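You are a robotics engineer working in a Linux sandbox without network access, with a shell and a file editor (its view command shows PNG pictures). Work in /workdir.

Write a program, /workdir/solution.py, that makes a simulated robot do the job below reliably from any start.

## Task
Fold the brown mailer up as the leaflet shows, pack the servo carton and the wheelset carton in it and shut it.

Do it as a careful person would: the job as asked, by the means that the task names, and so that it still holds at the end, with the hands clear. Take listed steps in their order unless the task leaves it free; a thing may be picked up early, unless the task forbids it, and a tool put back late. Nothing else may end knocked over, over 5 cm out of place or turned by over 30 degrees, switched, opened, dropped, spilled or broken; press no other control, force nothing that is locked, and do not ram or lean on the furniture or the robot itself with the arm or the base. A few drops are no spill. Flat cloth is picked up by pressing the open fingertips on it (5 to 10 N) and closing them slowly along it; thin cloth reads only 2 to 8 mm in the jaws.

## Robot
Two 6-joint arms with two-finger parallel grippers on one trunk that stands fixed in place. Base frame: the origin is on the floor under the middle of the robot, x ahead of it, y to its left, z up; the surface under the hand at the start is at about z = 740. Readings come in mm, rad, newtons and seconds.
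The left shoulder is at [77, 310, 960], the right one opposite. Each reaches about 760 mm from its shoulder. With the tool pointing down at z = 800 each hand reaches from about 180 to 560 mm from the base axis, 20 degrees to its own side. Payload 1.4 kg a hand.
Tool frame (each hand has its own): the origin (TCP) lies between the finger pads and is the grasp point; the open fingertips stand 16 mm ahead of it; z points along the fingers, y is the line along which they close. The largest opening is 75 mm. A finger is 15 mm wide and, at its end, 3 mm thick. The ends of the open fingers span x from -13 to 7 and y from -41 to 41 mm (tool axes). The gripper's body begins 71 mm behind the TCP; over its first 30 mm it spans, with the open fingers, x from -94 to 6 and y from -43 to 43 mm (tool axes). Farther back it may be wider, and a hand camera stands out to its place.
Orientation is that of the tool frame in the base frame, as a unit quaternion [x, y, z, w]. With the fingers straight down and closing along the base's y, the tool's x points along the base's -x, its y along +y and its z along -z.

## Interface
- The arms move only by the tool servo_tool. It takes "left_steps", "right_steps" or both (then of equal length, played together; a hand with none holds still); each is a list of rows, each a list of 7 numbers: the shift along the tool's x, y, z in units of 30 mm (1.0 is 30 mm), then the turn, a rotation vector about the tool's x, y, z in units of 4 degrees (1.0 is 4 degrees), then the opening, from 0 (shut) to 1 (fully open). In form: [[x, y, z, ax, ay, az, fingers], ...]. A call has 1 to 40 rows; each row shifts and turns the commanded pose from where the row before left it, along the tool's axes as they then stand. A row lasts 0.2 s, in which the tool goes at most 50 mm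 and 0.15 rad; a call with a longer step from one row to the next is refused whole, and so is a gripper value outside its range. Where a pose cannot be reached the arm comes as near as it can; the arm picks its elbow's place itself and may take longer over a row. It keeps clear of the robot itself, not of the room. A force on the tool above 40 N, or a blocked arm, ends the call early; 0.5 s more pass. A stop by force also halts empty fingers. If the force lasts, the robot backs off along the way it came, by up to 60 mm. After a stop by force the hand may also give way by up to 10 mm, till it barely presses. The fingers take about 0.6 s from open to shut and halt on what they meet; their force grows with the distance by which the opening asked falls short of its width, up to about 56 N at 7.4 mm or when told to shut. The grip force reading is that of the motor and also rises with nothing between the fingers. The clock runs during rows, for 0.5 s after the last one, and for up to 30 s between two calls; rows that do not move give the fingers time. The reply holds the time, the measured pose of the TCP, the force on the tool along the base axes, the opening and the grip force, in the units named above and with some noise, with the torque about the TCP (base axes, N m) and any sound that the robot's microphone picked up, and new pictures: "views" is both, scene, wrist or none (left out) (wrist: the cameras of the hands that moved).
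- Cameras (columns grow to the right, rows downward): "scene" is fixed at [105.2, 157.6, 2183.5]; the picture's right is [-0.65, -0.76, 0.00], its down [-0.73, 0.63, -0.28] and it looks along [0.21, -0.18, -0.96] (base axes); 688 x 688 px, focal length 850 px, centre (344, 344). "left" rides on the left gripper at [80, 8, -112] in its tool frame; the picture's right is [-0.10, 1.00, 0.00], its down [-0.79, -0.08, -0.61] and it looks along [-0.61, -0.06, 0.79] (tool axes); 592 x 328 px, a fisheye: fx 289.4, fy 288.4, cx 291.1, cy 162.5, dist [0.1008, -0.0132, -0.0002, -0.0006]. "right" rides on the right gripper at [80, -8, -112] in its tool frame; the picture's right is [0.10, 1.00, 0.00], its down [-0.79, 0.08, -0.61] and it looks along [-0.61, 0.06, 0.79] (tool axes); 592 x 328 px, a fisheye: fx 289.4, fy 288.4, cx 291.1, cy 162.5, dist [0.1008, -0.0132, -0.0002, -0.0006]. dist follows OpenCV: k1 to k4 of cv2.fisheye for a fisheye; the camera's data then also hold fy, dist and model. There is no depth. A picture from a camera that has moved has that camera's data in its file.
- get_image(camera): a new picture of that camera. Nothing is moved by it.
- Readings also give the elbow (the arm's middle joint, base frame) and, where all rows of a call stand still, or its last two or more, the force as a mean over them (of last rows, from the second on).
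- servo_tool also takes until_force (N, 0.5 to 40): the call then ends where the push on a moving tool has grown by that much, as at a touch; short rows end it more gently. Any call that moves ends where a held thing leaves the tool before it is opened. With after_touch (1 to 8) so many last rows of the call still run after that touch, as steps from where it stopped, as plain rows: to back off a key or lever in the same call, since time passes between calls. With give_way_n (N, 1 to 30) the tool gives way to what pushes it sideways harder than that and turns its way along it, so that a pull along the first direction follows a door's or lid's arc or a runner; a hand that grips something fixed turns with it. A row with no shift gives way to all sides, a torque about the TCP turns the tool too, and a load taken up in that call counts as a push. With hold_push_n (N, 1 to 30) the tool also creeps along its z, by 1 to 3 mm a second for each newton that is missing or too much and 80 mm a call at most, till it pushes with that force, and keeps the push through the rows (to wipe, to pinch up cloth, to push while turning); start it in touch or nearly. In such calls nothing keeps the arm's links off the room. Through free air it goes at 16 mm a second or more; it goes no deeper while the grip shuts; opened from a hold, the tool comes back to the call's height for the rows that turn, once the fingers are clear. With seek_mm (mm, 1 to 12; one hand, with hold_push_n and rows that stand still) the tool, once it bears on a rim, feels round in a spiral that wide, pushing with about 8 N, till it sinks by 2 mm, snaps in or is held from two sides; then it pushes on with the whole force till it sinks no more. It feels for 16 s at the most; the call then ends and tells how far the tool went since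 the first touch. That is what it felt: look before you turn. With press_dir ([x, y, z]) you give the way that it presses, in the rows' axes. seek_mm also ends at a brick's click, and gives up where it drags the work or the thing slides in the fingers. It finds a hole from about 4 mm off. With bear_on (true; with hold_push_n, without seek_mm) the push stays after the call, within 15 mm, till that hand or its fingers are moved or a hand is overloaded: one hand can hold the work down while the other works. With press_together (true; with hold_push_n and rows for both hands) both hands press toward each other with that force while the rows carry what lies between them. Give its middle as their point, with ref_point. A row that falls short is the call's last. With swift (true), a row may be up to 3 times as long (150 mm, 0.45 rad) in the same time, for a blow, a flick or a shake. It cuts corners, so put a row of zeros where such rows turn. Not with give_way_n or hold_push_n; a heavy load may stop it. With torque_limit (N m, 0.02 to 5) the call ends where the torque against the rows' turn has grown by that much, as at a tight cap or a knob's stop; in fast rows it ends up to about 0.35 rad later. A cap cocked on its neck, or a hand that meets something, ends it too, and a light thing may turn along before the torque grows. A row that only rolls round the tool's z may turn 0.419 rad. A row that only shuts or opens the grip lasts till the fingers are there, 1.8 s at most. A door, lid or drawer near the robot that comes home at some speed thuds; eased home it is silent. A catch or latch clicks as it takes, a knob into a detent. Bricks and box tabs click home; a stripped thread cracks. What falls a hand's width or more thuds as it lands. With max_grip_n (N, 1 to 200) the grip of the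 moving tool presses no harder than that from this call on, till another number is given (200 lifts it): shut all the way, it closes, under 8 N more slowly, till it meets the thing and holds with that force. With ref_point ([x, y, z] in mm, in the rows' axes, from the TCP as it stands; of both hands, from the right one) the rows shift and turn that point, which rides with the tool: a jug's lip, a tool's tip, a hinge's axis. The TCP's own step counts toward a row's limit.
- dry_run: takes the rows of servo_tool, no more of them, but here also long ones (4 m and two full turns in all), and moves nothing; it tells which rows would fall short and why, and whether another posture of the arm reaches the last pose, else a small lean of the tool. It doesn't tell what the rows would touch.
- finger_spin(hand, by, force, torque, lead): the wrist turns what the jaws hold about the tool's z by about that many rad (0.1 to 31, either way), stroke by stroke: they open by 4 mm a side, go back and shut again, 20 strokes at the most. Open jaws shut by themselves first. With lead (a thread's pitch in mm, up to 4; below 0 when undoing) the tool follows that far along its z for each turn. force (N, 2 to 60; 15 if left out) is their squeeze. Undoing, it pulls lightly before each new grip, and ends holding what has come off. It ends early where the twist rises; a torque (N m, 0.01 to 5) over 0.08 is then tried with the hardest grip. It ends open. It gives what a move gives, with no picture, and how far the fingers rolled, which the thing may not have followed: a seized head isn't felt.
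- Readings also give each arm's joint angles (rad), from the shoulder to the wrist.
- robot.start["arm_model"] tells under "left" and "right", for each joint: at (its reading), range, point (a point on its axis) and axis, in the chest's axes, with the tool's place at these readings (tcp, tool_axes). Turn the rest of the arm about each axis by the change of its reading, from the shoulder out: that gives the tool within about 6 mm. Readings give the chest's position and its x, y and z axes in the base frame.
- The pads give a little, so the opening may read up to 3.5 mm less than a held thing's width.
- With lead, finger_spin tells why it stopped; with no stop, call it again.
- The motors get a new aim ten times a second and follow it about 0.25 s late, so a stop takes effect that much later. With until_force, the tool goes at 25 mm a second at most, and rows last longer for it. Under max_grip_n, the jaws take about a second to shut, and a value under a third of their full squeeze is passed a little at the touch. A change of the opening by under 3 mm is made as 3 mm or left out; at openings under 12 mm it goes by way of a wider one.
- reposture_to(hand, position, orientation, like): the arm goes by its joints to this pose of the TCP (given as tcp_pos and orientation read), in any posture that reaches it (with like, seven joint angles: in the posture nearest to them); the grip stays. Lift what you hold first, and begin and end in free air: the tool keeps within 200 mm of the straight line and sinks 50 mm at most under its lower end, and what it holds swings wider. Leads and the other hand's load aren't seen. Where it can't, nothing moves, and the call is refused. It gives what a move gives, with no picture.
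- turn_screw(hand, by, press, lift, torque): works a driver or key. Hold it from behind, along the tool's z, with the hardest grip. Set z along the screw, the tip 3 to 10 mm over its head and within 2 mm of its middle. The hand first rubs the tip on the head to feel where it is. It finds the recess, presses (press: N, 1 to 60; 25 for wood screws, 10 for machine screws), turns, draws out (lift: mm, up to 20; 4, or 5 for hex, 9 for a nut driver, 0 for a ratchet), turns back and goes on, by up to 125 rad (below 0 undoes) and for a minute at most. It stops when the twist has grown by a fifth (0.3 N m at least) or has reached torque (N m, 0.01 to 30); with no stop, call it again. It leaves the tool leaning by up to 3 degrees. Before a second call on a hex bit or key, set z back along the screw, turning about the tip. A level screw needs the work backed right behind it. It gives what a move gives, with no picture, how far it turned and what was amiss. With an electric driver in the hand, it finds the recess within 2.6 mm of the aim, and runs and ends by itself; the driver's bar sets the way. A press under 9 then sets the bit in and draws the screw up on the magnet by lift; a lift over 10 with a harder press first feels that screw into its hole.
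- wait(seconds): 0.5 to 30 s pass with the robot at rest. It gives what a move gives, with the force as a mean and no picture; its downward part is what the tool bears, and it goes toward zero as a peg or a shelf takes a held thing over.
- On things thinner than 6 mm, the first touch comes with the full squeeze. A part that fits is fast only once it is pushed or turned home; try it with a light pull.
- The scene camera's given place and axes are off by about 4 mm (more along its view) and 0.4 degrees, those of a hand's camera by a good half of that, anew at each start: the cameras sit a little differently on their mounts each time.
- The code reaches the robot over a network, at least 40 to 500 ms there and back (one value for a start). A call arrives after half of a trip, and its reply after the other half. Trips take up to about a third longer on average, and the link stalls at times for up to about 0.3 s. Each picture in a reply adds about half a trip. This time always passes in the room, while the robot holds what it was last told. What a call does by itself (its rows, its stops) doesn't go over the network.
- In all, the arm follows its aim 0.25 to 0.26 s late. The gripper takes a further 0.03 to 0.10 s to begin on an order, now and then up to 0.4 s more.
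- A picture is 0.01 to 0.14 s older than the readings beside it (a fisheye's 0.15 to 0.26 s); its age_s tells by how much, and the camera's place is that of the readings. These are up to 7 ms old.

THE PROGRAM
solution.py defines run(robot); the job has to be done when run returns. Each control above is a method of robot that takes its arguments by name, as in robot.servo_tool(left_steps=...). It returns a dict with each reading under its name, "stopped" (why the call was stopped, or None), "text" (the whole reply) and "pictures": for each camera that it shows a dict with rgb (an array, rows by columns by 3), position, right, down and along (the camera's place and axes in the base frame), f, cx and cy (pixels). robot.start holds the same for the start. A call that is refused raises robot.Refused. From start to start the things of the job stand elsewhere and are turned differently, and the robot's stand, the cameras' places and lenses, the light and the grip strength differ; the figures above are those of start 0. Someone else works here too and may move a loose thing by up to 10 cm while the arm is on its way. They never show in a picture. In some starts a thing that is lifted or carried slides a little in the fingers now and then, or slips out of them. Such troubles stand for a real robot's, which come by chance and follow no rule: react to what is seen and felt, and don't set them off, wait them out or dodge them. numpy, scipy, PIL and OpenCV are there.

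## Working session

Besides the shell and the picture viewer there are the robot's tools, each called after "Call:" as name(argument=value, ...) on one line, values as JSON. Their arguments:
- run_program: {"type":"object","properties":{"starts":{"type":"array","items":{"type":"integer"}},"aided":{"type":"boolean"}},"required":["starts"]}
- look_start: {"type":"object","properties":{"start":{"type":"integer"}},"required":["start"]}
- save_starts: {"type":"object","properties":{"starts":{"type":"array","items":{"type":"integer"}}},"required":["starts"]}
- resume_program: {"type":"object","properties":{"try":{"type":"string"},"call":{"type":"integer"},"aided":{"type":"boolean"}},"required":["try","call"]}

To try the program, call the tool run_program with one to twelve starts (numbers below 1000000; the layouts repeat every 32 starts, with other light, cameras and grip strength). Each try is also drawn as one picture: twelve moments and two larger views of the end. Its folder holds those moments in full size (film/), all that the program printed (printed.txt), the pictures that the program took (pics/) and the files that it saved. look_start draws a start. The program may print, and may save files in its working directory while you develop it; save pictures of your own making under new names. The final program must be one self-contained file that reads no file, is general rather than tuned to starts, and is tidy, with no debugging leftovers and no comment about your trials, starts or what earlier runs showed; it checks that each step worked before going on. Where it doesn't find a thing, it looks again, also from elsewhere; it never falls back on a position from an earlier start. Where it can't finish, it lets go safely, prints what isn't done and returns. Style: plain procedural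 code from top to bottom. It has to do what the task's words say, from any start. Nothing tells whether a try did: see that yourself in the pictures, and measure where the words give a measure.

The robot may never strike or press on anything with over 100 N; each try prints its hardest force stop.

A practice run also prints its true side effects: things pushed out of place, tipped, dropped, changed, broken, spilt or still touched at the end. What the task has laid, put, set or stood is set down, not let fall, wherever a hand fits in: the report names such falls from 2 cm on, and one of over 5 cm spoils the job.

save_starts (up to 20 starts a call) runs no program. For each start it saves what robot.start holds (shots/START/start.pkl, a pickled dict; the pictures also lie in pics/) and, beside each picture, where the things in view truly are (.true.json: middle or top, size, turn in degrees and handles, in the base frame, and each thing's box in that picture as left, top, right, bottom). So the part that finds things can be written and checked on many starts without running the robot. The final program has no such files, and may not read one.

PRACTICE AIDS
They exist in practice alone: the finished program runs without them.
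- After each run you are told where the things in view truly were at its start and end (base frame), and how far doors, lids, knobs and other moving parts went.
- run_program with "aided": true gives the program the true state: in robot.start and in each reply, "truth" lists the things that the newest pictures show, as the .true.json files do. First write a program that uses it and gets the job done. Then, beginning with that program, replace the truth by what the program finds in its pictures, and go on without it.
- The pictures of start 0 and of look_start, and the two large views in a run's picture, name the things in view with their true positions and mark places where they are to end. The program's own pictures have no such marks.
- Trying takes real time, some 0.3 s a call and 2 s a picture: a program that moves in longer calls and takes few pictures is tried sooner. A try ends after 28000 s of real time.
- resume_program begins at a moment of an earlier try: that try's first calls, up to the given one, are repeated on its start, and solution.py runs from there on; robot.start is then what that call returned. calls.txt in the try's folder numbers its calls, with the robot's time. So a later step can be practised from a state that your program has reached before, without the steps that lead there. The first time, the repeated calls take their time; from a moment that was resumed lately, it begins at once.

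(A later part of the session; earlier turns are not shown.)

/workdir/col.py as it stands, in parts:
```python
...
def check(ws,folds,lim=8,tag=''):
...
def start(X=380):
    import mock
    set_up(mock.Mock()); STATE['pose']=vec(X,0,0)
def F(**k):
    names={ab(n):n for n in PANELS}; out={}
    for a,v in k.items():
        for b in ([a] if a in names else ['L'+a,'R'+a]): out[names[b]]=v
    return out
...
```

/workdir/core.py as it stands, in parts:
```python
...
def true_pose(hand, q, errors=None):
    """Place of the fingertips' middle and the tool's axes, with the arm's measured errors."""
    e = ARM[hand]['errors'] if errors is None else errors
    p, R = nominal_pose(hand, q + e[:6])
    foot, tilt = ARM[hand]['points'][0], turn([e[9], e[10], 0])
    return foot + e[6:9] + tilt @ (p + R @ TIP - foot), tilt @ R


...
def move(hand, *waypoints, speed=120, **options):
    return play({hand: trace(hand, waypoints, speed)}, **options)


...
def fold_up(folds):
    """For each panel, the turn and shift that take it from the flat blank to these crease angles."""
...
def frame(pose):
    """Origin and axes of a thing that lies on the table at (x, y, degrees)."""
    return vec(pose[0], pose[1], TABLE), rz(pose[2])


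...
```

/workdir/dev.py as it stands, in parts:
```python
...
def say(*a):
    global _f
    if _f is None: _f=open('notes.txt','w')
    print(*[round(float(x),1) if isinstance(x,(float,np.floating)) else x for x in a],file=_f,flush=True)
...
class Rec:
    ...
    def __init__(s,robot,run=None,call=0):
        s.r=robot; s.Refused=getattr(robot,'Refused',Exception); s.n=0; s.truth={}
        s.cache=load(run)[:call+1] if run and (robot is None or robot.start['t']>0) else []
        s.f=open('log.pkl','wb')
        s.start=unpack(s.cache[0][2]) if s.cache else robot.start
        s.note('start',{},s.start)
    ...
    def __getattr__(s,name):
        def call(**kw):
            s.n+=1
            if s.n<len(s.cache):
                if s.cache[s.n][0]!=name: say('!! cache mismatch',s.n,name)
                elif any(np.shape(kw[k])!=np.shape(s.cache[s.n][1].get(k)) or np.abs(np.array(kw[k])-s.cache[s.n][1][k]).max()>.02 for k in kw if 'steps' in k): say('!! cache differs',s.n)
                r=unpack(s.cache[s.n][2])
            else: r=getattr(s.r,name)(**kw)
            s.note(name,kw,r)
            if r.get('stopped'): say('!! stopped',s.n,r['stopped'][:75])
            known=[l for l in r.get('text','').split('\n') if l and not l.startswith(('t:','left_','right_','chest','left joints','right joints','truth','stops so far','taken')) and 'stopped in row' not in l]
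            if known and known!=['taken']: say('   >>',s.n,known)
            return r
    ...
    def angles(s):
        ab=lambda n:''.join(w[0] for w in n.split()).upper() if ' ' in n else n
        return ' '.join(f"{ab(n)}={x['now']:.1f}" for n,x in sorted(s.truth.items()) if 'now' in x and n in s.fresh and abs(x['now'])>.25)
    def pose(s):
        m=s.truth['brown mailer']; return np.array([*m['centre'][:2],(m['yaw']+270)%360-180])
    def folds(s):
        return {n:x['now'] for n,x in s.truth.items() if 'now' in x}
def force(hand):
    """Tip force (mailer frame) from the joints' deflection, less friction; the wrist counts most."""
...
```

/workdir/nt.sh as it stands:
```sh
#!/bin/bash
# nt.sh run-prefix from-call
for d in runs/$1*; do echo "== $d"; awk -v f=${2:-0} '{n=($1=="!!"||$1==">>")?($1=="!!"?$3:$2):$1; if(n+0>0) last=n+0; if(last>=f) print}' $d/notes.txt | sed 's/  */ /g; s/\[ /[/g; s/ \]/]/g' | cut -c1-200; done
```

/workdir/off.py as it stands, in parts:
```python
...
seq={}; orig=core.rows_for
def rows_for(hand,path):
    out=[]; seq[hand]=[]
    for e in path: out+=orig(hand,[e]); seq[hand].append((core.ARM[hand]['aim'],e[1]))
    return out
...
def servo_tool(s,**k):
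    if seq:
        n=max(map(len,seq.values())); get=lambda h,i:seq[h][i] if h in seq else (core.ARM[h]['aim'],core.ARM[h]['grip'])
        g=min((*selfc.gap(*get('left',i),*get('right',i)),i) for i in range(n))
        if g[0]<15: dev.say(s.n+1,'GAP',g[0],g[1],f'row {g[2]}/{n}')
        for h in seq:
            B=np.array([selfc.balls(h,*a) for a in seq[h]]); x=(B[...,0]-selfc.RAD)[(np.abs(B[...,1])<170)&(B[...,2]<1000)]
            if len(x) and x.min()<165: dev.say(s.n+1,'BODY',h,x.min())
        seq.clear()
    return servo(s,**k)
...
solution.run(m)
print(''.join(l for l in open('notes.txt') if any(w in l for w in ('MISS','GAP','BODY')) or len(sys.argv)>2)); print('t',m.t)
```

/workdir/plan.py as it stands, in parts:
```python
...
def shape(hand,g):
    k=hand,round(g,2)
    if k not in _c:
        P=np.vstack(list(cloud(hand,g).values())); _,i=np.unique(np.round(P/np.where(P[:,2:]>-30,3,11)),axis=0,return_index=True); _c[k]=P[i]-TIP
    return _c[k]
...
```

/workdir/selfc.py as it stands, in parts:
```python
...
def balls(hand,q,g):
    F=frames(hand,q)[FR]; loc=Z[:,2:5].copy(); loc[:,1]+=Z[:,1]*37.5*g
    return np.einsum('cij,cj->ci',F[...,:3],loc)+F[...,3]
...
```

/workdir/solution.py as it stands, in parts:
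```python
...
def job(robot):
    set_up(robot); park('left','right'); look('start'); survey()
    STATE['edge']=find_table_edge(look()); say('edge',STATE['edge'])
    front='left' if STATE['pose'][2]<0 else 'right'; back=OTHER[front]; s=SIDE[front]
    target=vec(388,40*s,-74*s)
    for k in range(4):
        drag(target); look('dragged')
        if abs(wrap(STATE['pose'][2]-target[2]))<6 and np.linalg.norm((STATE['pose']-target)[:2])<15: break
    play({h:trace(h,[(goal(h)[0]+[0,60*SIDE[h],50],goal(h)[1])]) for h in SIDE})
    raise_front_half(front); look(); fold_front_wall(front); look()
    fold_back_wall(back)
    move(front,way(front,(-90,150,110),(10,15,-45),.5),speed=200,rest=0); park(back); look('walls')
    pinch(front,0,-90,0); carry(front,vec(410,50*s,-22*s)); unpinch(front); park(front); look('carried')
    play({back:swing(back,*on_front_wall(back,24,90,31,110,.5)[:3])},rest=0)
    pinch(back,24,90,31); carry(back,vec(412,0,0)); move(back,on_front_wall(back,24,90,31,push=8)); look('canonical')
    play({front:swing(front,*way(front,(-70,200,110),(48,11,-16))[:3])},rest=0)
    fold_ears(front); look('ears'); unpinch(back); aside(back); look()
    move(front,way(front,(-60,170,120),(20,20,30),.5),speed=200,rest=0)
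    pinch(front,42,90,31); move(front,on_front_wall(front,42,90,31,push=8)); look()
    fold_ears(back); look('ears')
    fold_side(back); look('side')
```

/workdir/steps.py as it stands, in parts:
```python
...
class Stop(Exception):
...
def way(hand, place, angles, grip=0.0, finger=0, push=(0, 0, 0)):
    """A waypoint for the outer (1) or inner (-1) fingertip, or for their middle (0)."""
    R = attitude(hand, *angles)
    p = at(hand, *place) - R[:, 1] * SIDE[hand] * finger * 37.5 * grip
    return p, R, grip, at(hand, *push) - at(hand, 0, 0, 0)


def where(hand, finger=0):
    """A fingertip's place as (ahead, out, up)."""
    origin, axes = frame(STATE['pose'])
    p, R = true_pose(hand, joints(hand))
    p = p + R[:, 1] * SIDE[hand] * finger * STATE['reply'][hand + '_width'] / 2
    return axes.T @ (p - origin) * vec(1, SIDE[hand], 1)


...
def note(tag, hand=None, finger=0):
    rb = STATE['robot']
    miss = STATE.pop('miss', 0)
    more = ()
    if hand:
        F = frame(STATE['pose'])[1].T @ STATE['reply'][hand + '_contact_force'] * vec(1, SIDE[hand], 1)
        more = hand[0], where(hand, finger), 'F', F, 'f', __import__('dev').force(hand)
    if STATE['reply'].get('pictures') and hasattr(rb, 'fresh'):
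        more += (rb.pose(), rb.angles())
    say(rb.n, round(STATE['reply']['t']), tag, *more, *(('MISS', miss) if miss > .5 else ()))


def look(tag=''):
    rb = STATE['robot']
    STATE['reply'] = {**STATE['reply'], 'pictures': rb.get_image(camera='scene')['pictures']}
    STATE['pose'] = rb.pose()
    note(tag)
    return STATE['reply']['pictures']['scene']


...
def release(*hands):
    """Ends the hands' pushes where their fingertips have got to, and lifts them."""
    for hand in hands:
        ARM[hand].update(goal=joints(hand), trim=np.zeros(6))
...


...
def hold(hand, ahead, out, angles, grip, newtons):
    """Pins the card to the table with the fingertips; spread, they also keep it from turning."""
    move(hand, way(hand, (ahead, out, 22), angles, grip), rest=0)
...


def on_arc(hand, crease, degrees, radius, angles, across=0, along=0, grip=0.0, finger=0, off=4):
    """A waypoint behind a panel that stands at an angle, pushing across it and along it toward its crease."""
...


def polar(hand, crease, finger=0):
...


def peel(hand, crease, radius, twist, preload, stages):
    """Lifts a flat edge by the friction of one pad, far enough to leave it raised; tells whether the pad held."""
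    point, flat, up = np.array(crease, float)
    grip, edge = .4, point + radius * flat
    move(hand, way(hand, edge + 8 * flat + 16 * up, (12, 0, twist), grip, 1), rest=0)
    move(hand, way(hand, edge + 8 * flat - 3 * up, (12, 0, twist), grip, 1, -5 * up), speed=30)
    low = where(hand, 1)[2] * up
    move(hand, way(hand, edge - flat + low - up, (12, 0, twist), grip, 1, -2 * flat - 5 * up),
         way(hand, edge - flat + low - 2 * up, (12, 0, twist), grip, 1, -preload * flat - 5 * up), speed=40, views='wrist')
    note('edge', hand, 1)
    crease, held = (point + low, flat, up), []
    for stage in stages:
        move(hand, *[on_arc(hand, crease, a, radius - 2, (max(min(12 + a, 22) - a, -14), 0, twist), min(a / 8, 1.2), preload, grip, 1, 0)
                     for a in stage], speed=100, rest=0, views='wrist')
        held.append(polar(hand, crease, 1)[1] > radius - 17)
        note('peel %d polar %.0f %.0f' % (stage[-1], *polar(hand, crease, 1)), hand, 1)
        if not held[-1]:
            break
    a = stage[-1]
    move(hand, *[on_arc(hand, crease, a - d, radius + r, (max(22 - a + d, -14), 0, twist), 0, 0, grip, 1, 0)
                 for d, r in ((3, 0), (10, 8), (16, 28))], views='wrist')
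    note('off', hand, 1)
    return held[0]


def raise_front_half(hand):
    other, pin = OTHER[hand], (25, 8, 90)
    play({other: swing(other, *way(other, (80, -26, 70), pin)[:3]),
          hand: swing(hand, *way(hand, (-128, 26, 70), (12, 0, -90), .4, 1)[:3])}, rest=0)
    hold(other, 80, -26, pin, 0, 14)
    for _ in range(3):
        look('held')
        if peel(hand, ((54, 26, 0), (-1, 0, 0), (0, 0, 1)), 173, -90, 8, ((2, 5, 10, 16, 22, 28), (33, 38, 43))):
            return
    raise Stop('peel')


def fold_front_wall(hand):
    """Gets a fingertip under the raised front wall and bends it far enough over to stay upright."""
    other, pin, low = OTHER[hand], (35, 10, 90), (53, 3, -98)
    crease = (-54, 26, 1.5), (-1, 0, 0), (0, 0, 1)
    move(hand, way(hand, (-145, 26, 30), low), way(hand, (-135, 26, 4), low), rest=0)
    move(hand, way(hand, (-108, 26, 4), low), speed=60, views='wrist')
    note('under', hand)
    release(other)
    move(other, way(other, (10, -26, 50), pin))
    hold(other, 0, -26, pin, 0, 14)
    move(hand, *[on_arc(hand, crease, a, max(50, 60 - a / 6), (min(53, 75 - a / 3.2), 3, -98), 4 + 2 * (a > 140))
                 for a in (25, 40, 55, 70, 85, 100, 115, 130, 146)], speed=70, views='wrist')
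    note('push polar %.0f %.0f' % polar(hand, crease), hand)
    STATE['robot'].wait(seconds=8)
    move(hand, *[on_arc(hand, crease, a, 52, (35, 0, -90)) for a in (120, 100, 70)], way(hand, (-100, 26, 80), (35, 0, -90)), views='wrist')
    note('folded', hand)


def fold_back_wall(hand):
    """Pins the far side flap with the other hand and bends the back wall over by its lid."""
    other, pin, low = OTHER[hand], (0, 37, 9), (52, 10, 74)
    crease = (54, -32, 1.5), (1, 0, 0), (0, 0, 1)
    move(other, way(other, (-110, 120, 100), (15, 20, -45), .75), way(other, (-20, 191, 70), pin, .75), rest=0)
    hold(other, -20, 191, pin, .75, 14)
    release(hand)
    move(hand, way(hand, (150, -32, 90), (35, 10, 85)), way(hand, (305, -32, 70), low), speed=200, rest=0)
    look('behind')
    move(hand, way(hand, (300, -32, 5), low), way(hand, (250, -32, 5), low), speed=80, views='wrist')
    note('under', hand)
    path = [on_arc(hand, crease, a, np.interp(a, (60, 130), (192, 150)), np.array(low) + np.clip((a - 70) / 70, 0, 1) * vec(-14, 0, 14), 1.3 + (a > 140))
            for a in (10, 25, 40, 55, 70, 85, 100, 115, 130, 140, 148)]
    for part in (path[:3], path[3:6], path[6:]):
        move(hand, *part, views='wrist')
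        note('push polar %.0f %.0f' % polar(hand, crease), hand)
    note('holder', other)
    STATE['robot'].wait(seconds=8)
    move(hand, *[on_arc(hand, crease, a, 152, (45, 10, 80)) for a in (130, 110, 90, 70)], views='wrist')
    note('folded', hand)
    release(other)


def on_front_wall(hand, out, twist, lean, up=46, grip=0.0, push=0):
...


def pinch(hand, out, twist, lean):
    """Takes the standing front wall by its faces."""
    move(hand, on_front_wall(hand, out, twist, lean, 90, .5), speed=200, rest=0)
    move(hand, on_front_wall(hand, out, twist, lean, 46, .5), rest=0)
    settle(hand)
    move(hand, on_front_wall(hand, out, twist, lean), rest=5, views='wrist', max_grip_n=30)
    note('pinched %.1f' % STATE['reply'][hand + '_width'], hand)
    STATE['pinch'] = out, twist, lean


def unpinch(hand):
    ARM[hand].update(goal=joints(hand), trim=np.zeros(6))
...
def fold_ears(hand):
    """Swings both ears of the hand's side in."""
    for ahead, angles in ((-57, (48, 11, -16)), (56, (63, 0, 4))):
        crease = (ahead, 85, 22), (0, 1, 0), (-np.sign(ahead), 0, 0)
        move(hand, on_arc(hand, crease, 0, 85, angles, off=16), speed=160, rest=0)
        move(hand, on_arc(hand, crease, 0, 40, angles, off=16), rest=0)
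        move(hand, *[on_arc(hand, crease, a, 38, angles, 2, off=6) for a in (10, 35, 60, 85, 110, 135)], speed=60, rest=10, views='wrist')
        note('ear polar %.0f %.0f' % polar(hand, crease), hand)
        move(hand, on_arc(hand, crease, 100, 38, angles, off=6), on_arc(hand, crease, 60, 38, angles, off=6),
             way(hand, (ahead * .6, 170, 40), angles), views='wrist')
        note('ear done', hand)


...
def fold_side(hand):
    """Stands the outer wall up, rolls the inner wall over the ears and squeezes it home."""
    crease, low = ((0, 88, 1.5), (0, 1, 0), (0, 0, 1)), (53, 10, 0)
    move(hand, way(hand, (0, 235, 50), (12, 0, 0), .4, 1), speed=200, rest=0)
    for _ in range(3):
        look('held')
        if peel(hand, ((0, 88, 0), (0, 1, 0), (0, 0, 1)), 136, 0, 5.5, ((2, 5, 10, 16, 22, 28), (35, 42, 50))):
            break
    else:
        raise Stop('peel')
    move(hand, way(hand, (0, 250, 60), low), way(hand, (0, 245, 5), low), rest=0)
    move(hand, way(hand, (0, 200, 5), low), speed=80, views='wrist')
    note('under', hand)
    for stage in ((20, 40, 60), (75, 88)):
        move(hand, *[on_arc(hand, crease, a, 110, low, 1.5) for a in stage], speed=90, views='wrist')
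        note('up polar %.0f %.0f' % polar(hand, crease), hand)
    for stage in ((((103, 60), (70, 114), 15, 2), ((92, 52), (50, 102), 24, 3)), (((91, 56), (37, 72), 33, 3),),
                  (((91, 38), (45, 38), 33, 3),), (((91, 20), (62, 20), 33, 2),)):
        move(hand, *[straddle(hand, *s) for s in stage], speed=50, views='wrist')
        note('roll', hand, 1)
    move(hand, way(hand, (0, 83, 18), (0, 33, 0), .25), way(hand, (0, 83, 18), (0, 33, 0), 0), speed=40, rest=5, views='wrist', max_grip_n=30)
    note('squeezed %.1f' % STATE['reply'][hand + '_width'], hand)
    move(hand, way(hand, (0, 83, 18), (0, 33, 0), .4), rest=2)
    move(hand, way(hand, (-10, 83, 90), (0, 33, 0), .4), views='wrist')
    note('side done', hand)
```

```bash
cd /workdir; python3 - <<'E'
s=open('steps.py').read()
s=s.replace("""*[on_arc(hand, crease, a, max(50, 60 - a / 6), (min(53, 75 - a / 3.2), 3, -98), 4 + 2 * (a > 140))""","""*[on_arc(hand, crease, a, max(45, 58 - a / 5), (min(53, 75 - a / 3.2), 3, -98), 4 + 2 * (a > 140), 1)""")
s=s.replace("other, pin, low = OTHER[hand], (0, 37, 9), (52, 10, 74)","other, pin, low = OTHER[hand], (0, 39, 9), (52, 10, 74)")
s=s.replace("way(other, (-20, 191, 70), pin, .75), rest=0)\n    hold(other, -20, 191, pin, .75, 14)","way(other, (-22, 197, 70), pin, .65), rest=0)\n    hold(other, -22, 197, pin, .65, 14)")
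s=s.replace("""    move(hand, *[on_arc(hand, crease, a, 52, (35, 0, -90)) for a in (120, 100, 70)], way(hand, (-100, 26, 80), (35, 0, -90)), views='wrist')
""","""    move(hand, *[on_arc(hand, crease, a, 48, (35, 0, -90)) for a in (120, 100, 70)], way(hand, (-100, 26, 80), (35, 0, -90)), views='wrist')
    expect({'front wall': 82})
""")
s=s.replace("""    note('folded', hand)
    release(other)""","""    expect({'back wall': 80, 'lid': 5})
    note('folded', hand)
    release(other)""")
s=s.replace("""        note('ear done', hand)""","""        expect({hand + (' front ear' if ahead < 0 else ' back ear'): 75})
        note('ear done', hand)""")
s=s.replace("""def peel(hand, crease""","""def expect(folds):
    STATE.setdefault('folds', {}).update(folds)


def peel(hand, crease""")
a=s.index("    for _ in range(3):\n        look('held')\n        if peel(hand, ((0, 88"); b=s.index("    for stage in ((((103")
s=s[:a]+'''    peel(hand, ((0, 88, 0), (0, 1, 0), (0, 0, 1)), 136, 0, 5.5, ((2, 5, 10, 16, 22, 28),))
    move(hand, way(hand, (0, 250, 25), low), way(hand, (0, 240, 5), low), rest=0)
    move(hand, way(hand, (0, 200, 5), low), speed=80, views='wrist')
    note('under', hand)
    for stage in ((15, 30, 45, 60), (75, 88)):
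        move(hand, *[on_arc(hand, crease, a, 105, low, 1.5) for a in stage], speed=90, views='wrist')
        note('up polar %.0f %.0f' % polar(hand, crease), hand)
    expect({hand + ' outer wall': 90, hand + ' wall top': 90, hand + ' inner wall': 90, hand + ' front ear': 90, hand + ' back ear': 90})
'''+s[b:]
open('steps.py','w').write(s)
s=open('off.py').read()
s=s.replace("        seq.clear()","""        hits={}; o,A=core.frame(core.STATE.get('pose',s.p)); placed=core.fold_up(core.STATE.get('folds',{}))
        Rs=np.array([placed[n][0] for n in plan.NAMES]); ts=np.array([placed[n][1] for n in plan.NAMES])
        for h in seq:
            for i,(q,g) in enumerate(goals[h]):
                p,R=core.true_pose(h,q); L=plan.shape(h,round(g,1)); B=selfc.balls(h,q,g); kk=selfc.FR>0
                P=(np.vstack([L@R.T+p,B[kk]])-o)@A; rad=np.r_[np.zeros(len(L)),selfc.RAD[kk]+6]; back=np.r_[-L[:,2],np.full(kk.sum(),300)]
                X=np.einsum('pnj,pjk->pnk',P[None]-ts[:,None],Rs); ij=np.clip(X[...,:2]+350.5,0,699).astype(int)
                D=np.hypot(plan.MAPS[np.arange(len(Rs))[:,None],ij[...,0],ij[...,1]],np.maximum(np.abs(X[...,2]-1.5)-1.5,0))-rad
                D=np.vstack([D,P[:,2]-rad])
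                for part,m,lim in (('fin',(back>30)&(back<86),2),('body',(back>=86)&(back<300),7),('arm',back==300,12)):
                    for j in np.nonzero(D[:,m].min(1)<lim)[0]:
                        key=f'{h[0]}.{part}:{(plan.AB+["T"])[j]}'; hits[key]=min(hits.get(key,(99,0)),(round(D[j,m].min()),i))
        if hits: dev.say(s.n+1,'HIT',where(),' '.join(f'{a}{b[0]}@{b[1]}/{n}' for a,b in hits.items()))
        seq.clear()""")
s=s.replace("seq={};","import plan,traceback\nwhere=lambda:'>'.join(f'{f.name}:{f.lineno}' for f in traceback.extract_stack() if f.filename.endswith(('steps.py','solution.py')) and f.name!='run')\ngoals={}; seq={};")
s=s.replace("out=[]; seq[hand]=[]","out=[]; seq[hand]=[]; goals[hand]=[e[:2] for e in path]")
s=s.replace("dev.say(s.n+1,'GAP',","dev.say(s.n+1,'GAP',where(),").replace("('MISS','GAP','BODY')","('MISS','GAP','BODY','HIT')")
open('off.py','w').write(s)
E
time python3 off.py 395,34,-73
```

```text
55 HIT job:20>carry:258 l.arm:TF7@0/12
73 HIT job:24>fold_ears:272 l.fin:LFE0@10/12
77 HIT job:24>fold_ears:272 l.fin:LBE0@5/12 l.body:LLW4@9/12 l.fin:BW0@11/12
78 HIT job:24>fold_ears:274 l.fin:LBE0@0/6
92 HIT job:27>fold_ears:272 r.fin:RFE0@10/12
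96 HIT job:27>fold_ears:272 r.fin:RBE0@5/12 r.body:RLW3@9/12 r.fin:BW0@11/12
97 HIT job:27>fold_ears:274 r.fin:RBE0@0/6
111 GAP job:28>fold_side:300 12.4 tool/tool row 4/5
111 HIT job:28>fold_side:300 r.fin:ROW1@4/5
112 HIT job:28>fold_side:300 r.fin:ROW2@0/2
113 HIT job:28>fold_side:302 r.fin:ROW1@0/3 r.fin:RFE1@2/3 r.fin:RWT0@2/3 r.fin:RIW0@2/3

t 236.3999999999999
real	0m3.145s
user	0m3.135s
sys	0m0.104s
```

```bash
cd /workdir; python3 - <<'E'
s=open('dev.py').read()
s=s.replace("            s.n+=1\n","            s.n+=1\n            if s.watch and name=='servo_tool': kw['views']='both' if kw.get('views') in ('wrist','both') else 'scene'\n")
s=s.replace("s.n=0; s.truth={}","s.n=0; s.truth={}; s.watch=False; s.seen={}")
s=s.replace("            if r.get('stopped'): say(","""            if s.watch and r.get('pictures'):
                f=s.folds(); ch={n:f[n] for n in f if abs(f[n]-s.seen.get(n,f[n]))>1}
                s.seen={**f,**s.seen,**ch}
                if ch: say(s.n,'~',' '.join(f"{''.join(w[0] for w in n.split()).upper()}={v:.0f}" for n,v in ch.items()))
            if r.get('stopped'): say(""")
s=s.replace("abs(x['now'])>.25)","abs(x['now'])>1.5)")
open('dev.py','w').write(s)
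s=open('steps.py').read()
s=s.replace("(56, (63, 0, 4))","(56, (63, 0, 16))")
s=s.replace("    STATE['pinch'] = out, twist, lean\n","    STATE['pinch'] = out, twist, lean\n    if STATE['reply'][hand + '_width'] < 1 and hasattr(STATE['robot'], 'fresh'):\n        raise Stop('pinch')\n")
s=s.replace("""        more = hand[0], where(hand, finger), 'F', F, 'f', __import__('dev').force(hand)""","""        more = hand[0], where(hand, finger), 'f', __import__('dev').force(hand)""")
s=s.replace("more += (rb.pose(), rb.angles())","more += (rb.pose(), '' if rb.watch else rb.angles())")
open('steps.py','w').write(s)
s=open('solution.py').read()
s=s.replace("look('walls')\n","look('walls'); robot.watch=True\n")
open('solution.py','w').write(s)
E
python3 off.py 395,34,-73
```

```text
55 HIT job:20>carry:260 l.arm:TF7@0/12
73 HIT job:24>fold_ears:274 l.fin:LFE0@10/12
77 HIT job:24>fold_ears:274 l.fin:LBE0@4/12 l.body:LLW0@9/12 l.fin:BW0@10/12
77 162 ear polar 125 37 l [25.5 63.4 22.2] f [ 1.3 -1.7 -0.2] MISS 4.4
78 HIT job:24>fold_ears:276 l.fin:LBE0@0/6 l.body:LLW3@0/6
92 HIT job:27>fold_ears:274 r.fin:RFE0@10/12
96 HIT job:27>fold_ears:274 r.fin:RBE0@4/12 r.body:RLW0@9/12 r.fin:BW0@10/12 r.body:RBE7@11/12
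96 200 ear polar 125 37 r [25.5 63.4 22.2] f [ 1.3 -1.7 -0.2] MISS 4.4
97 HIT job:27>fold_ears:276 r.fin:RBE0@0/6 r.body:RLW3@0/6
111 GAP job:28>fold_side:302 12.4 tool/tool row 4/5
111 HIT job:28>fold_side:302 r.fin:ROW1@4/5
112 HIT job:28>fold_side:302 r.fin:ROW2@0/2
113 HIT job:28>fold_side:304 r.fin:ROW1@0/3 r.fin:RFE1@2/3 r.fin:RWT0@2/3 r.fin:RIW0@2/3

t 236.79999999999987
```

Call:
run_program(starts=[2,15], aided=true)

```text
start 2: the program ran to its end; ended at 320 s after 145 calls; force stops 0; side effects: swap box front is still touched; picture: runs/028_start2/film.png
truly, at the start (base frame, mm): brown mailer middle [355.0, 48.0, 741.0], turned -126.0 degrees; servo carton middle [379.0, 344.0, 750.0], turned -70.0 degrees; brown mailer inside top [359.0, 45.0, 743.0], turned -126.0 degrees; wheelset carton middle [441.0, -266.0, 749.0], turned 87.0 degrees; brown mailer right back ear middle [360.0, -90.0, 741.0], turned to 0.0 degrees (shut 90.0, open 0.0); brown mailer right outer wall middle [284.0, -50.0, 741.0], turned to -0.0 degrees (shut 90.0, open 0.0); brown mailer right wall top middle [263.0, -79.0, 741.0], turned to 0.0 degrees (shut 90.0, open 0.0); brown mailer right inner wall middle [243.0, -108.0, 741.0], turned to 0.0 degrees (shut 90.0, open 0.0); brown mailer back wall middle [426.0, -3.0, 741.0], turned to -0.0 degrees (shut 90.0, open 0.0); brown mailer right lid wing middle [435.0, -135.0, 741.0], turned to 0.0 degrees (shut 90.0, open 0.0); brown mailer right front ear middle [223.0, 9.0, 741.0], turned to -0.0 degrees (shut 90.0, open 0.0); brown mailer lid middle [494.0, -53.0, 741.0], turned to -0.0 degrees (shut 90.0, open 0.0); brown mailer front wall middle [286.0, 98.0, 741.0], turned to 0.0 degrees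 (shut 90.0, open 0.0); brown mailer left back ear middle [488.0, 86.0, 741.0], turned to 0.0 degrees (shut 90.0, open 0.0); brown mailer tuck flap middle [560.0, -101.0, 741.0], turned to -0.0 degrees (shut 90.0, open 0.0); brown mailer left outer wall middle [426.0, 146.0, 741.0], turned to -0.0 degrees (shut 90.0, open 0.0)
truly, at the end (base frame, mm): brown mailer middle [410.0, 2.0, 742.0], turned -90.0 degrees; servo carton middle [379.0, 344.0, 750.0], turned -70.0 degrees; brown mailer inside top [414.0, 2.0, 743.0], turned -90.0 degrees; wheelset carton middle [411.0, -265.0, 749.0], turned 106.0 degrees; brown mailer left front ear middle [376.0, 89.0, 776.0], turned to 87.1 degrees (shut 90.0, open 0.0); brown mailer front wall middle [352.0, 3.0, 773.0], turned to 81.3 degrees (shut 90.0, open 0.0); brown mailer right front ear middle [373.0, -93.0, 775.0], turned to 63.1 degrees (shut 90.0, open 0.0); brown mailer right back ear middle [452.0, -93.0, 778.0], turned to 65.4 degrees (shut 90.0, open 0.0); brown mailer right lid wing middle [498.0, -99.0, 854.0], turned to 0.6 degrees (shut 90.0, open 0.0); brown mailer left outer wall middle [411.0, 123.0, 742.0], turned to 0.1 degrees (shut 90.0, open 0.0); brown mailer right outer wall middle [410.0, -119.0, 742.0], turned to -0.0 degrees (shut 90.0, open 0.0); brown mailer left back ear middle [453.0, 97.0, 778.0], turned to 66.1 degrees (shut 90.0, open 0.0); brown mailer right wall top middle [410.0, -154.0, 742.0], turned to 7.8 degrees (shut 90.0, open 0.0); brown mailer back wall middle [474.0, 2.0, 773.0], turned to 73.1 degrees (shut 90.0, open 0.0); brown mailer left wall top middle [411.0, 159.0, 742.0], turned to -0.2 degrees (shut 90.0, open 0.0); brown mailer lid middle [498.0, 2.0, 854.0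], turned to 0.4 degrees (shut 90.0, open 0.0)
truly, parts that move: brown mailer right back ear turns from 90 (shut) to 0 (open) degrees: 0 at the start, -0.8 to 120.2 on the way, 65.4 at the end; brown mailer right outer wall turns from 90 (shut) to 0 (open) degrees: -0 at the start, -0 to 2.8 on the way, -0 at the end; brown mailer right wall top turns from 90 (shut) to 0 (open) degrees: 0 at the start, 0 to 33.3 on the way, 7.8 at the end; brown mailer right inner wall turns from 90 (shut) to 0 (open) degrees: 0 at the start, 0 to 21.8 on the way, 3.7 at the end; brown mailer back wall turns from 90 (shut) to 0 (open) degrees: -0 at the start, -0 to 138.5 on the way, 73.1 at the end; brown mailer right lid wing turns from 90 (shut) to 0 (open) degrees: 0 at the start, 0 to 0.7 on the way, 0.6 at the end; brown mailer right front ear turns from 90 (shut) to 0 (open) degrees: -0 at the start, -11.6 to 149.1 on the way, 63.1 at the end; brown mailer lid turns from 90 (shut) to 0 (open) degrees: -0 at the start, -0 to 15 on the way, 0.4 at the end

start 15: the program ran to its end; ended at 312 s after 146 calls; force stops 0; side effects: swap box front is still touched; swap box right inner is still touched; picture: runs/028_start15/film.png
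truly, at the start (base frame, mm): brown mailer middle [466.0, -48.0, 741.0], turned -102.0 degrees; servo carton middle [497.0, 254.0, 750.0], turned 159.0 degrees; brown mailer inside top [470.0, -49.0, 743.0], turned -102.0 degrees; wheelset carton middle [537.0, -374.0, 749.0], turned 172.0 degrees; brown mailer left front ear middle [407.0, 76.0, 741.0], turned to -0.0 degrees (shut 90.0, open 0.0); brown mailer front wall middle [382.0, -30.0, 741.0], turned to 0.0 degrees (shut 90.0, open 0.0); brown mailer left outer wall middle [492.0, 70.0, 741.0], turned to -0.0 degrees (shut 90.0, open 0.0); brown mailer left wall top middle [500.0, 105.0, 741.0], turned to 0.0 degrees (shut 90.0, open 0.0); brown mailer left inner wall middle [508.0, 139.0, 741.0], turned to 0.0 degrees (shut 90.0, open 0.0); brown mailer right front ear middle [360.0, -136.0, 741.0], turned to -0.0 degrees (shut 90.0, open 0.0); brown mailer left back ear middle [573.0, 40.0, 741.0], turned to 0.0 degrees (shut 90.0, open 0.0); brown mailer back wall middle [551.0, -67.0, 741.0], turned to -0.0 degrees (shut 90.0, open 0.0); brown mailer right outer wall middle [440.0, -167.0, 741.0], turned to -0.0 degrees (shut 90.0, open 0.0); brown mailer right inner wall middle [425.0, -236.0, 741.0], turned to 0.0 degrees (shut 90.0, open 0.0); brown mailer right wall top middle [433.0, -202.0, 741.0], turned to 0.0 degrees (shut 90.0, open 0.0); brown mailer right back ear middle [526.0, -173.0, 741.0], turned to 0.0 degrees (shut 90.0, open 0.0)
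truly, at the end (base frame, mm): brown mailer middle [431.0, -9.0, 742.0], turned -92.0 degrees; servo carton middle [444.0, 307.0, 750.0], turned 126.0 degrees; brown mailer inside top [435.0, -10.0, 743.0], turned -92.0 degrees; wheelset carton middle [537.0, -374.0, 749.0], turned 172.0 degrees; brown mailer right inner wall middle [428.0, -105.0, 815.0], turned to 67.7 degrees (shut 90.0, open 0.0); brown mailer left front ear middle [399.0, 81.0, 776.0], turned to 78.6 degrees (shut 90.0, open 0.0); brown mailer front wall middle [372.0, -7.0, 773.0], turned to 81.8 degrees (shut 90.0, open 0.0); brown mailer right wall top middle [427.0, -134.0, 799.0], turned to 32.0 degrees (shut 90.0, open 0.0); brown mailer right front ear middle [393.0, -97.0, 776.0], turned to 81.5 degrees (shut 90.0, open 0.0); brown mailer right outer wall middle [427.0, -116.0, 769.0], turned to 56.1 degrees (shut 90.0, open 0.0); brown mailer right back ear middle [473.0, -103.0, 779.0], turned to 72.9 degrees (shut 90.0, open 0.0); brown mailer right lid wing middle [523.0, -114.0, 851.0], turned to -0.2 degrees (shut 90.0, open 0.0); brown mailer left outer wall middle [435.0, 112.0, 742.0], turned to 0.2 degrees (shut 90.0, open 0.0); brown mailer left back ear middle [482.0, 88.0, 778.0], turned to 53.3 degrees (shut 90.0, open 0.0); brown mailer left wall top middle [436.0, 147.0, 742.0], turned to -0.1 degrees (shut 90.0, open 0.0); brown mailer back wall middle [497.0, -12.0, 772.0], turned to 67.5 degrees (shut 90.0, open 0.0)
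truly, parts that move: brown mailer left front ear turns from 90 (shut) to 0 (open) degrees: -0 at the start, -9.1 to 143.7 on the way, 78.6 at the end; brown mailer front wall turns from 90 (shut) to 0 (open) degrees: 0 at the start, 0 to 139.4 on the way, 81.8 at the end; brown mailer left outer wall turns from 90 (shut) to 0 (open) degrees: -0 at the start, -0.7 to 2.2 on the way, 0.2 at the end; brown mailer left wall top turns from 90 (shut) to 0 (open) degrees: 0 at the start, -0.1 to 0.3 on the way, -0.1 at the end; brown mailer left inner wall turns from 90 (shut) to 0 (open) degrees: 0 at the start, 0 to 0.6 on the way, 0.1 at the end; brown mailer right front ear turns from 90 (shut) to 0 (open) degrees: -0 at the start, -9.1 to 147.6 on the way, 81.5 at the end; brown mailer left back ear turns from 90 (shut) to 0 (open) degrees: 0 at the start, -5.2 to 100.3 on the way, 53.3 at the end; brown mailer back wall turns from 90 (shut) to 0 (open) degrees: -0 at the start, -0 to 138.3 on the way, 67.5 at the end
```

```bash
cd /workdir; ./nt.sh 028 50 | grep -v -E "down|short|hold|under" | cut -c1-150
```

```text
== runs/028_start15
53 124 push polar 136 41 l [-24.1 25.4 30.1] f [4.7 -0.1 -8.6] [403. 30. -76.] BW=7.9 FW=138.1 LFE=-5.7 RFE=-5.7
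55 135 folded l [-103.1 25.8 76.1] f [1. -0.4 -0.9] [403. 30. -76.] BW=7.9 FW=82.2
56 135 [403. 30. -76.] BW=7.9 FW=82.2
63 147 behind [403. 30. -76.] BW=7.9 FW=82.2
65 152 push polar 40 191 r [200.9 -33.4 123.1] f [0. 0.7 0.8] [403. 31. -76.] BW=34.9 FW=82.1 lid=10.1 TF=3.2
66 154 push polar 85 178 r [70.2 -32. 178.5] f [-0.5 0. 0.] [403. 31. -76.] BW=78.9 FW=82.1 lid=10.2 TF=2.4
67 157 push polar 146 153 r [-73.6 -29.7 86.1] f [-0.6 -0.1 -2.] [403. 31. -76.] BW=137.0 FW=82.1 LBE=-2.0 lid=17.7
69 169 folded r [112.3 -34.2 142.4] f [-0.9 -0.3 -0.5] [403. 31. -76.] BW=80.1 FW=82.1 lid=6.0
73 176 walls [403. 31. -76.] BW=80.1 FW=82.1 lid=6.0
78 ~ BW=79
78 185 pinched 2.7 l [-60.5 -2.6 45.3] f [-0.3 0.5 2.1] [403. 29. -76.] 
79 ~ FW=80 BW=75
83 195 carried [415. 46. -23.] 
90 ~ FW=82
90 208 pinched 2.9 r [-61.8 25. 46.6] f [0.2 0.2 0.5] [415. 45. -23.] 
96 214 canonical [414. -2. 0.] 
100 ~ LFE=144
100 224 ear polar 134 34 l [-32.6 61.3 20.3] f [-0.3 -1.7 -0.8] [415. -4. -1.] 
101 ~ LFE=79
101 226 ear done l [-33.2 171.8 38.9] f [0. -1. -0.8] [415. -4. -1.] 
103 ~ LBE=2
104 ~ FW=84 LBE=100 BW=59 L=5 LLW=2
104 234 ear polar 125 36 l [26.7 64.2 19.3] f [1.8 -2.3 -0.1] [422. -14. -4.] MISS 4.3
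105 ~ FW=81 LBE=53 BW=61
105 236 ear done l [34.2 170.2 39.8] f [-1.3 0.2 0.8] [422. -14. -4.] 
106 236 ears [422. -14. -4.] 
110 242 [422. -14. -4.] 
117 255 pinched 2.7 l [-58.5 42. 47.4] f [-0.5 0.1 0.3] [427. -13. -4.] 
119 256 [427. -13. -4.] 
122 ~ RFE=148
122 264 ear polar 138 34 r [-34.1 60. 19.6] f [-0.7 -0.6 -0.2] [429. -13. -3.] 
123 ~ RFE=81
123 266 ear done r [-33. 172.1 39.4] f [-0.1 -0.9 -0.4] [429. -13. -3.] 
125 ~ BW=64 RBE=3
126 ~ FW=83 BW=71 RBE=124
126 275 ear polar 125 33 r [28.9 66.1 20.1] f [1. -2.8 -0.1] [431. -10. -2.] MISS 3.1
127 ~ FW=82 RBE=67
127 277 ear done r [37.2 171.1 42.1] f [-1.3 -0.8 -0.7] [431. -11. -2.] 
128 277 ears [431. -11. -2.] 
132 284 edge r [-3.6 231.1 -1.4] f [0.4 -7. -6.] [431. -11. -2.] 
133 ~ RIW=6 RWT=9
133 286 peel 28 polar 33 115 r [1.9 185.1 60.6] f [0.2 -1.7 -1.8] [432. -9. -1.] 
134 ~ BW=69
134 288 off r [-0.1 249.9 30.4] f [0. -0.2 0.3] [431. -9. -1.] 
136 ~ RIW=8 RWT=11
137 ~ ROW=48 RIW=14 RWT=20
137 295 up polar 60 105 r [-0.3 140.8 92.7] f [-0. -0.5 0.1] [431. -9. -1.] 
138 ~ RFE=86 ROW=74 RBE=82
138 296 up polar 88 107 r [-2. 92.5 108.5] f [0.1 -0.5 -0.3] [431. -9. -1.] 
139 ~ RFE=105 ROW=92 RIW=20 RWT=26 RBE=96
139 299 roll r [-4.5 87. 55.4] f [1.8 -3.6 -1.8] [431. -9. -1.] 
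140 ~ RFE=110 RIW=27 RWT=58 RBE=101
140 301 roll r [-1.5 84.7 58.1] f [0.6 -2.2 -0.6] [431. -9. -1.] 
141 ~ RFE=108 RIW=64
141 304 roll r [4.9 83.9 47.4] f [1.4 -2.9 -3.4] [432. -9. -1.] 
142 ~ RFE=94 BW=68 ROW=91 RIW=99 RWT=50 RBE=94
142 305 roll r [7.9 84. 36.3] f [3.5 -2.9 -7.3] [432. -8. -1.] 
143 ~ RFE=89 ROW=89 RIW=112 RWT=45 RBE=89
143 308 squeezed 22.2 r [8.9 77. 35.8] f [1.9 -0.5 -4.7] [432. -8. -1.] 
144 ~ RIW=106 RWT=42
145 ~ RFE=82 ROW=57 RIW=67 RWT=32 RBE=73
145 311 side done r [-7.7 82.7 91.6] f [-0.8 0.2 0.7] [431. -9. -2.] 
146 311 side [431. -9. -2.] 
== runs/028_start2
53 123 push polar 138 45 l [-20.4 29.8 31.5] f [4.5 -0.5 -9.1] [400. 30. -73.] BW=7.7 FW=139.0 LFE=-7.1 RFE=-7.1
55 134 folded l [-100.7 26.6 79.3] f [0. -0.4 -0.2] [400. 30. -73.] BW=7.7 FW=82.9
56 134 [400. 30. -73.] BW=7.7 FW=82.9
63 146 behind [400. 30. -73.] BW=7.7 FW=82.9
65 152 push polar 39 191 r [202.3 -30.3 122.] f [-0.9 0.6 0.2] [400. 31. -73.] BW=34.7 FW=82.9 lid=10.2 TF=3.2
66 154 push polar 84 174 r [71. -27.2 174.2] f [-0.8 -0.2 -0.1] [400. 31. -73.] BW=78.5 FW=82.9 lid=10.1 TF=2.3
67 157 push polar 146 153 r [-72.8 -28.5 86.7] f [-1.1 -0.5 -2.1] [400. 31. -73.] BW=136.8 FW=82.9 LBE=-1.7 lid=15.0
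69 169 folded r [112.1 -31. 140.2] f [-0.4 0.4 0.1] [400. 31. -73.] BW=79.6 FW=82.9
73 177 walls [400. 31. -73.] BW=79.6 FW=82.9
79 187 pinched 2.8 l [-61.4 -2.6 43.8] f [-0.1 0. 0.5] [400. 31. -73.] 
80 ~ BW=76
81 ~ FW=82
85 198 carried [410. 53. -22.] 
92 212 pinched 2.8 r [-59.6 25.5 47.5] f [-0.2 0.2 0.5] [410. 54. -22.] 
95 216 canonical [409. 3. 0.] 
99 ~ LFE=158
99 226 ear polar 142 33 l [-36.4 59. 21.] f [-1.4 1.4 1.4] [410. 1. 0.] 
100 ~ LFE=87
100 229 ear done l [-32.8 168.7 41.5] f [-1.2 2.1 1.9] [410. 1. 0.] 
102 ~ LBE=7
103 ~ BW=72 FW=83 LBE=121
103 237 ear polar 125 34 l [28.2 65.2 20.7] f [0.8 -2.5 -0.5] [411. -2. -2.] MISS 4.5
104 ~ FW=81 LBE=66
104 240 ear done l [36.2 172.3 40.5] f [-0.6 -1.2 -0.6] [411. -2. -1.] 
105 240 ears [411. -2. -1.] 
109 246 [411. -2. -1.] 
116 260 pinched 2.8 l [-60.8 42. 44.] f [-1. 0.9 3.] [408. -3. -2.] 
118 261 [408. -3. -2.] 
121 ~ RFE=149
121 269 ear polar 138 35 r [-33.4 59. 21.2] f [-0.9 0.5 1.] [408. -3. -1.] 
122 ~ RFE=82
122 272 ear done r [-29.7 171.1 38.2] f [-0.9 0.5 0.9] [408. -3. -1.] 
124 ~ RBE=3
125 ~ RBE=120 BW=73 FW=82
125 280 ear polar 123 36 r [26.1 65.7 19.4] f [0. -1.8 0.1] [410. -2. -1.] MISS 2.9
126 ~ RBE=65 FW=81
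126 283 ear done r [37.1 170.9 40.4] f [-1.1 -0.7 -0.5] [410. -2. -1.] 
127 283 ears [410. -2. -1.] 
131 290 edge r [0.2 226.2 -4.1] f [-0.1 -6.2 -5.9] [409. -2. -1.] 
132 ~ ROW=3 RWT=33 RIW=22
132 293 peel 28 polar 31 118 r [3.1 189.2 56.7] f [-0.2 -2.1 0.6] [409. -2. -1.] 
133 ~ ROW=0 RWT=10 RIW=4
133 295 off r [-1.7 251.4 28.8] f [0. -0.3 1.1] [409. -2. -1.] 
135 ~ RWT=7
136 301 up polar 61 107 r [-3.1 139.4 95.5] f [0.5 -0.6 -0.6] [410. 3. 0.] 
137 303 up polar 88 107 r [-3.9 91.8 108.4] f [0.2 -0.2 -0.4] [410. 3. 0.] 
138 305 roll r [-6.9 81.7 56.1] f [0.4 0. -0.5] [410. 3. 0.] 
139 308 roll r [1.4 71.6 62.8] f [-0.1 0.4 0.4] [410. 3. 0.] 
140 311 roll r [2.1 69.2 42.6] f [-0.4 0.4 1.1] [410. 3. 0.] 
141 ~ RFE=65
141 312 roll r [2.3 76.7 24.9] f [-0.4 0.4 1.7] [410. 3. 0.] 
142 ~ RFE=51
142 316 squeezed 0.0 r [-0.4 80. 18.4] f [-1.5 1.2 3.9] [410. 2. 0.] 
143 ~ RFE=39
144 ~ RFE=63
144 319 side done r [-8.1 83.5 91.3] f [-0.5 -0. 0.6] [410. 2. 0.] 
145 319 side [410. 2. 0.] 
```

```bash
cd /workdir; python3 sheet.py 028_start15 78 143 slr 4 78,79,80,104,141,143; cat > t2.py <<'E'
from plan import *
from steps import on_front_wall
start(400)
for p in ((403,30,-76),(405,36,-60),(408,42,-42),(410,50,-22)):
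    STATE['pose']=vec(*p); check({'left':on_front_wall('left',0,-90,0)},F(FW=82,BW=80,lid=6),40,str(p))
E
python3 t2.py | cut -c1-300
```

```text
(403, 30, -76) l[26, 38, 97, 40, 84, 40] outer-tip:FW0 outer:FW0 inner-tip:FW0 inner:FW0
(405, 36, -60) l[26, 33, 105, 35, 86, 57] outer-tip:FW0 outer:FW0 inner-tip:FW0 inner:FW0
(408, 42, -42) l[28, 28, 113, 31, 88, 76] outer-tip:FW0 outer:FW0 inner-tip:FW0 inner:FW0
(410, 50, -22) l[32, 25, 118, 29, 91, 100] outer-tip:FW0 outer:FW0 inner-tip:FW0 inner:FW0
```

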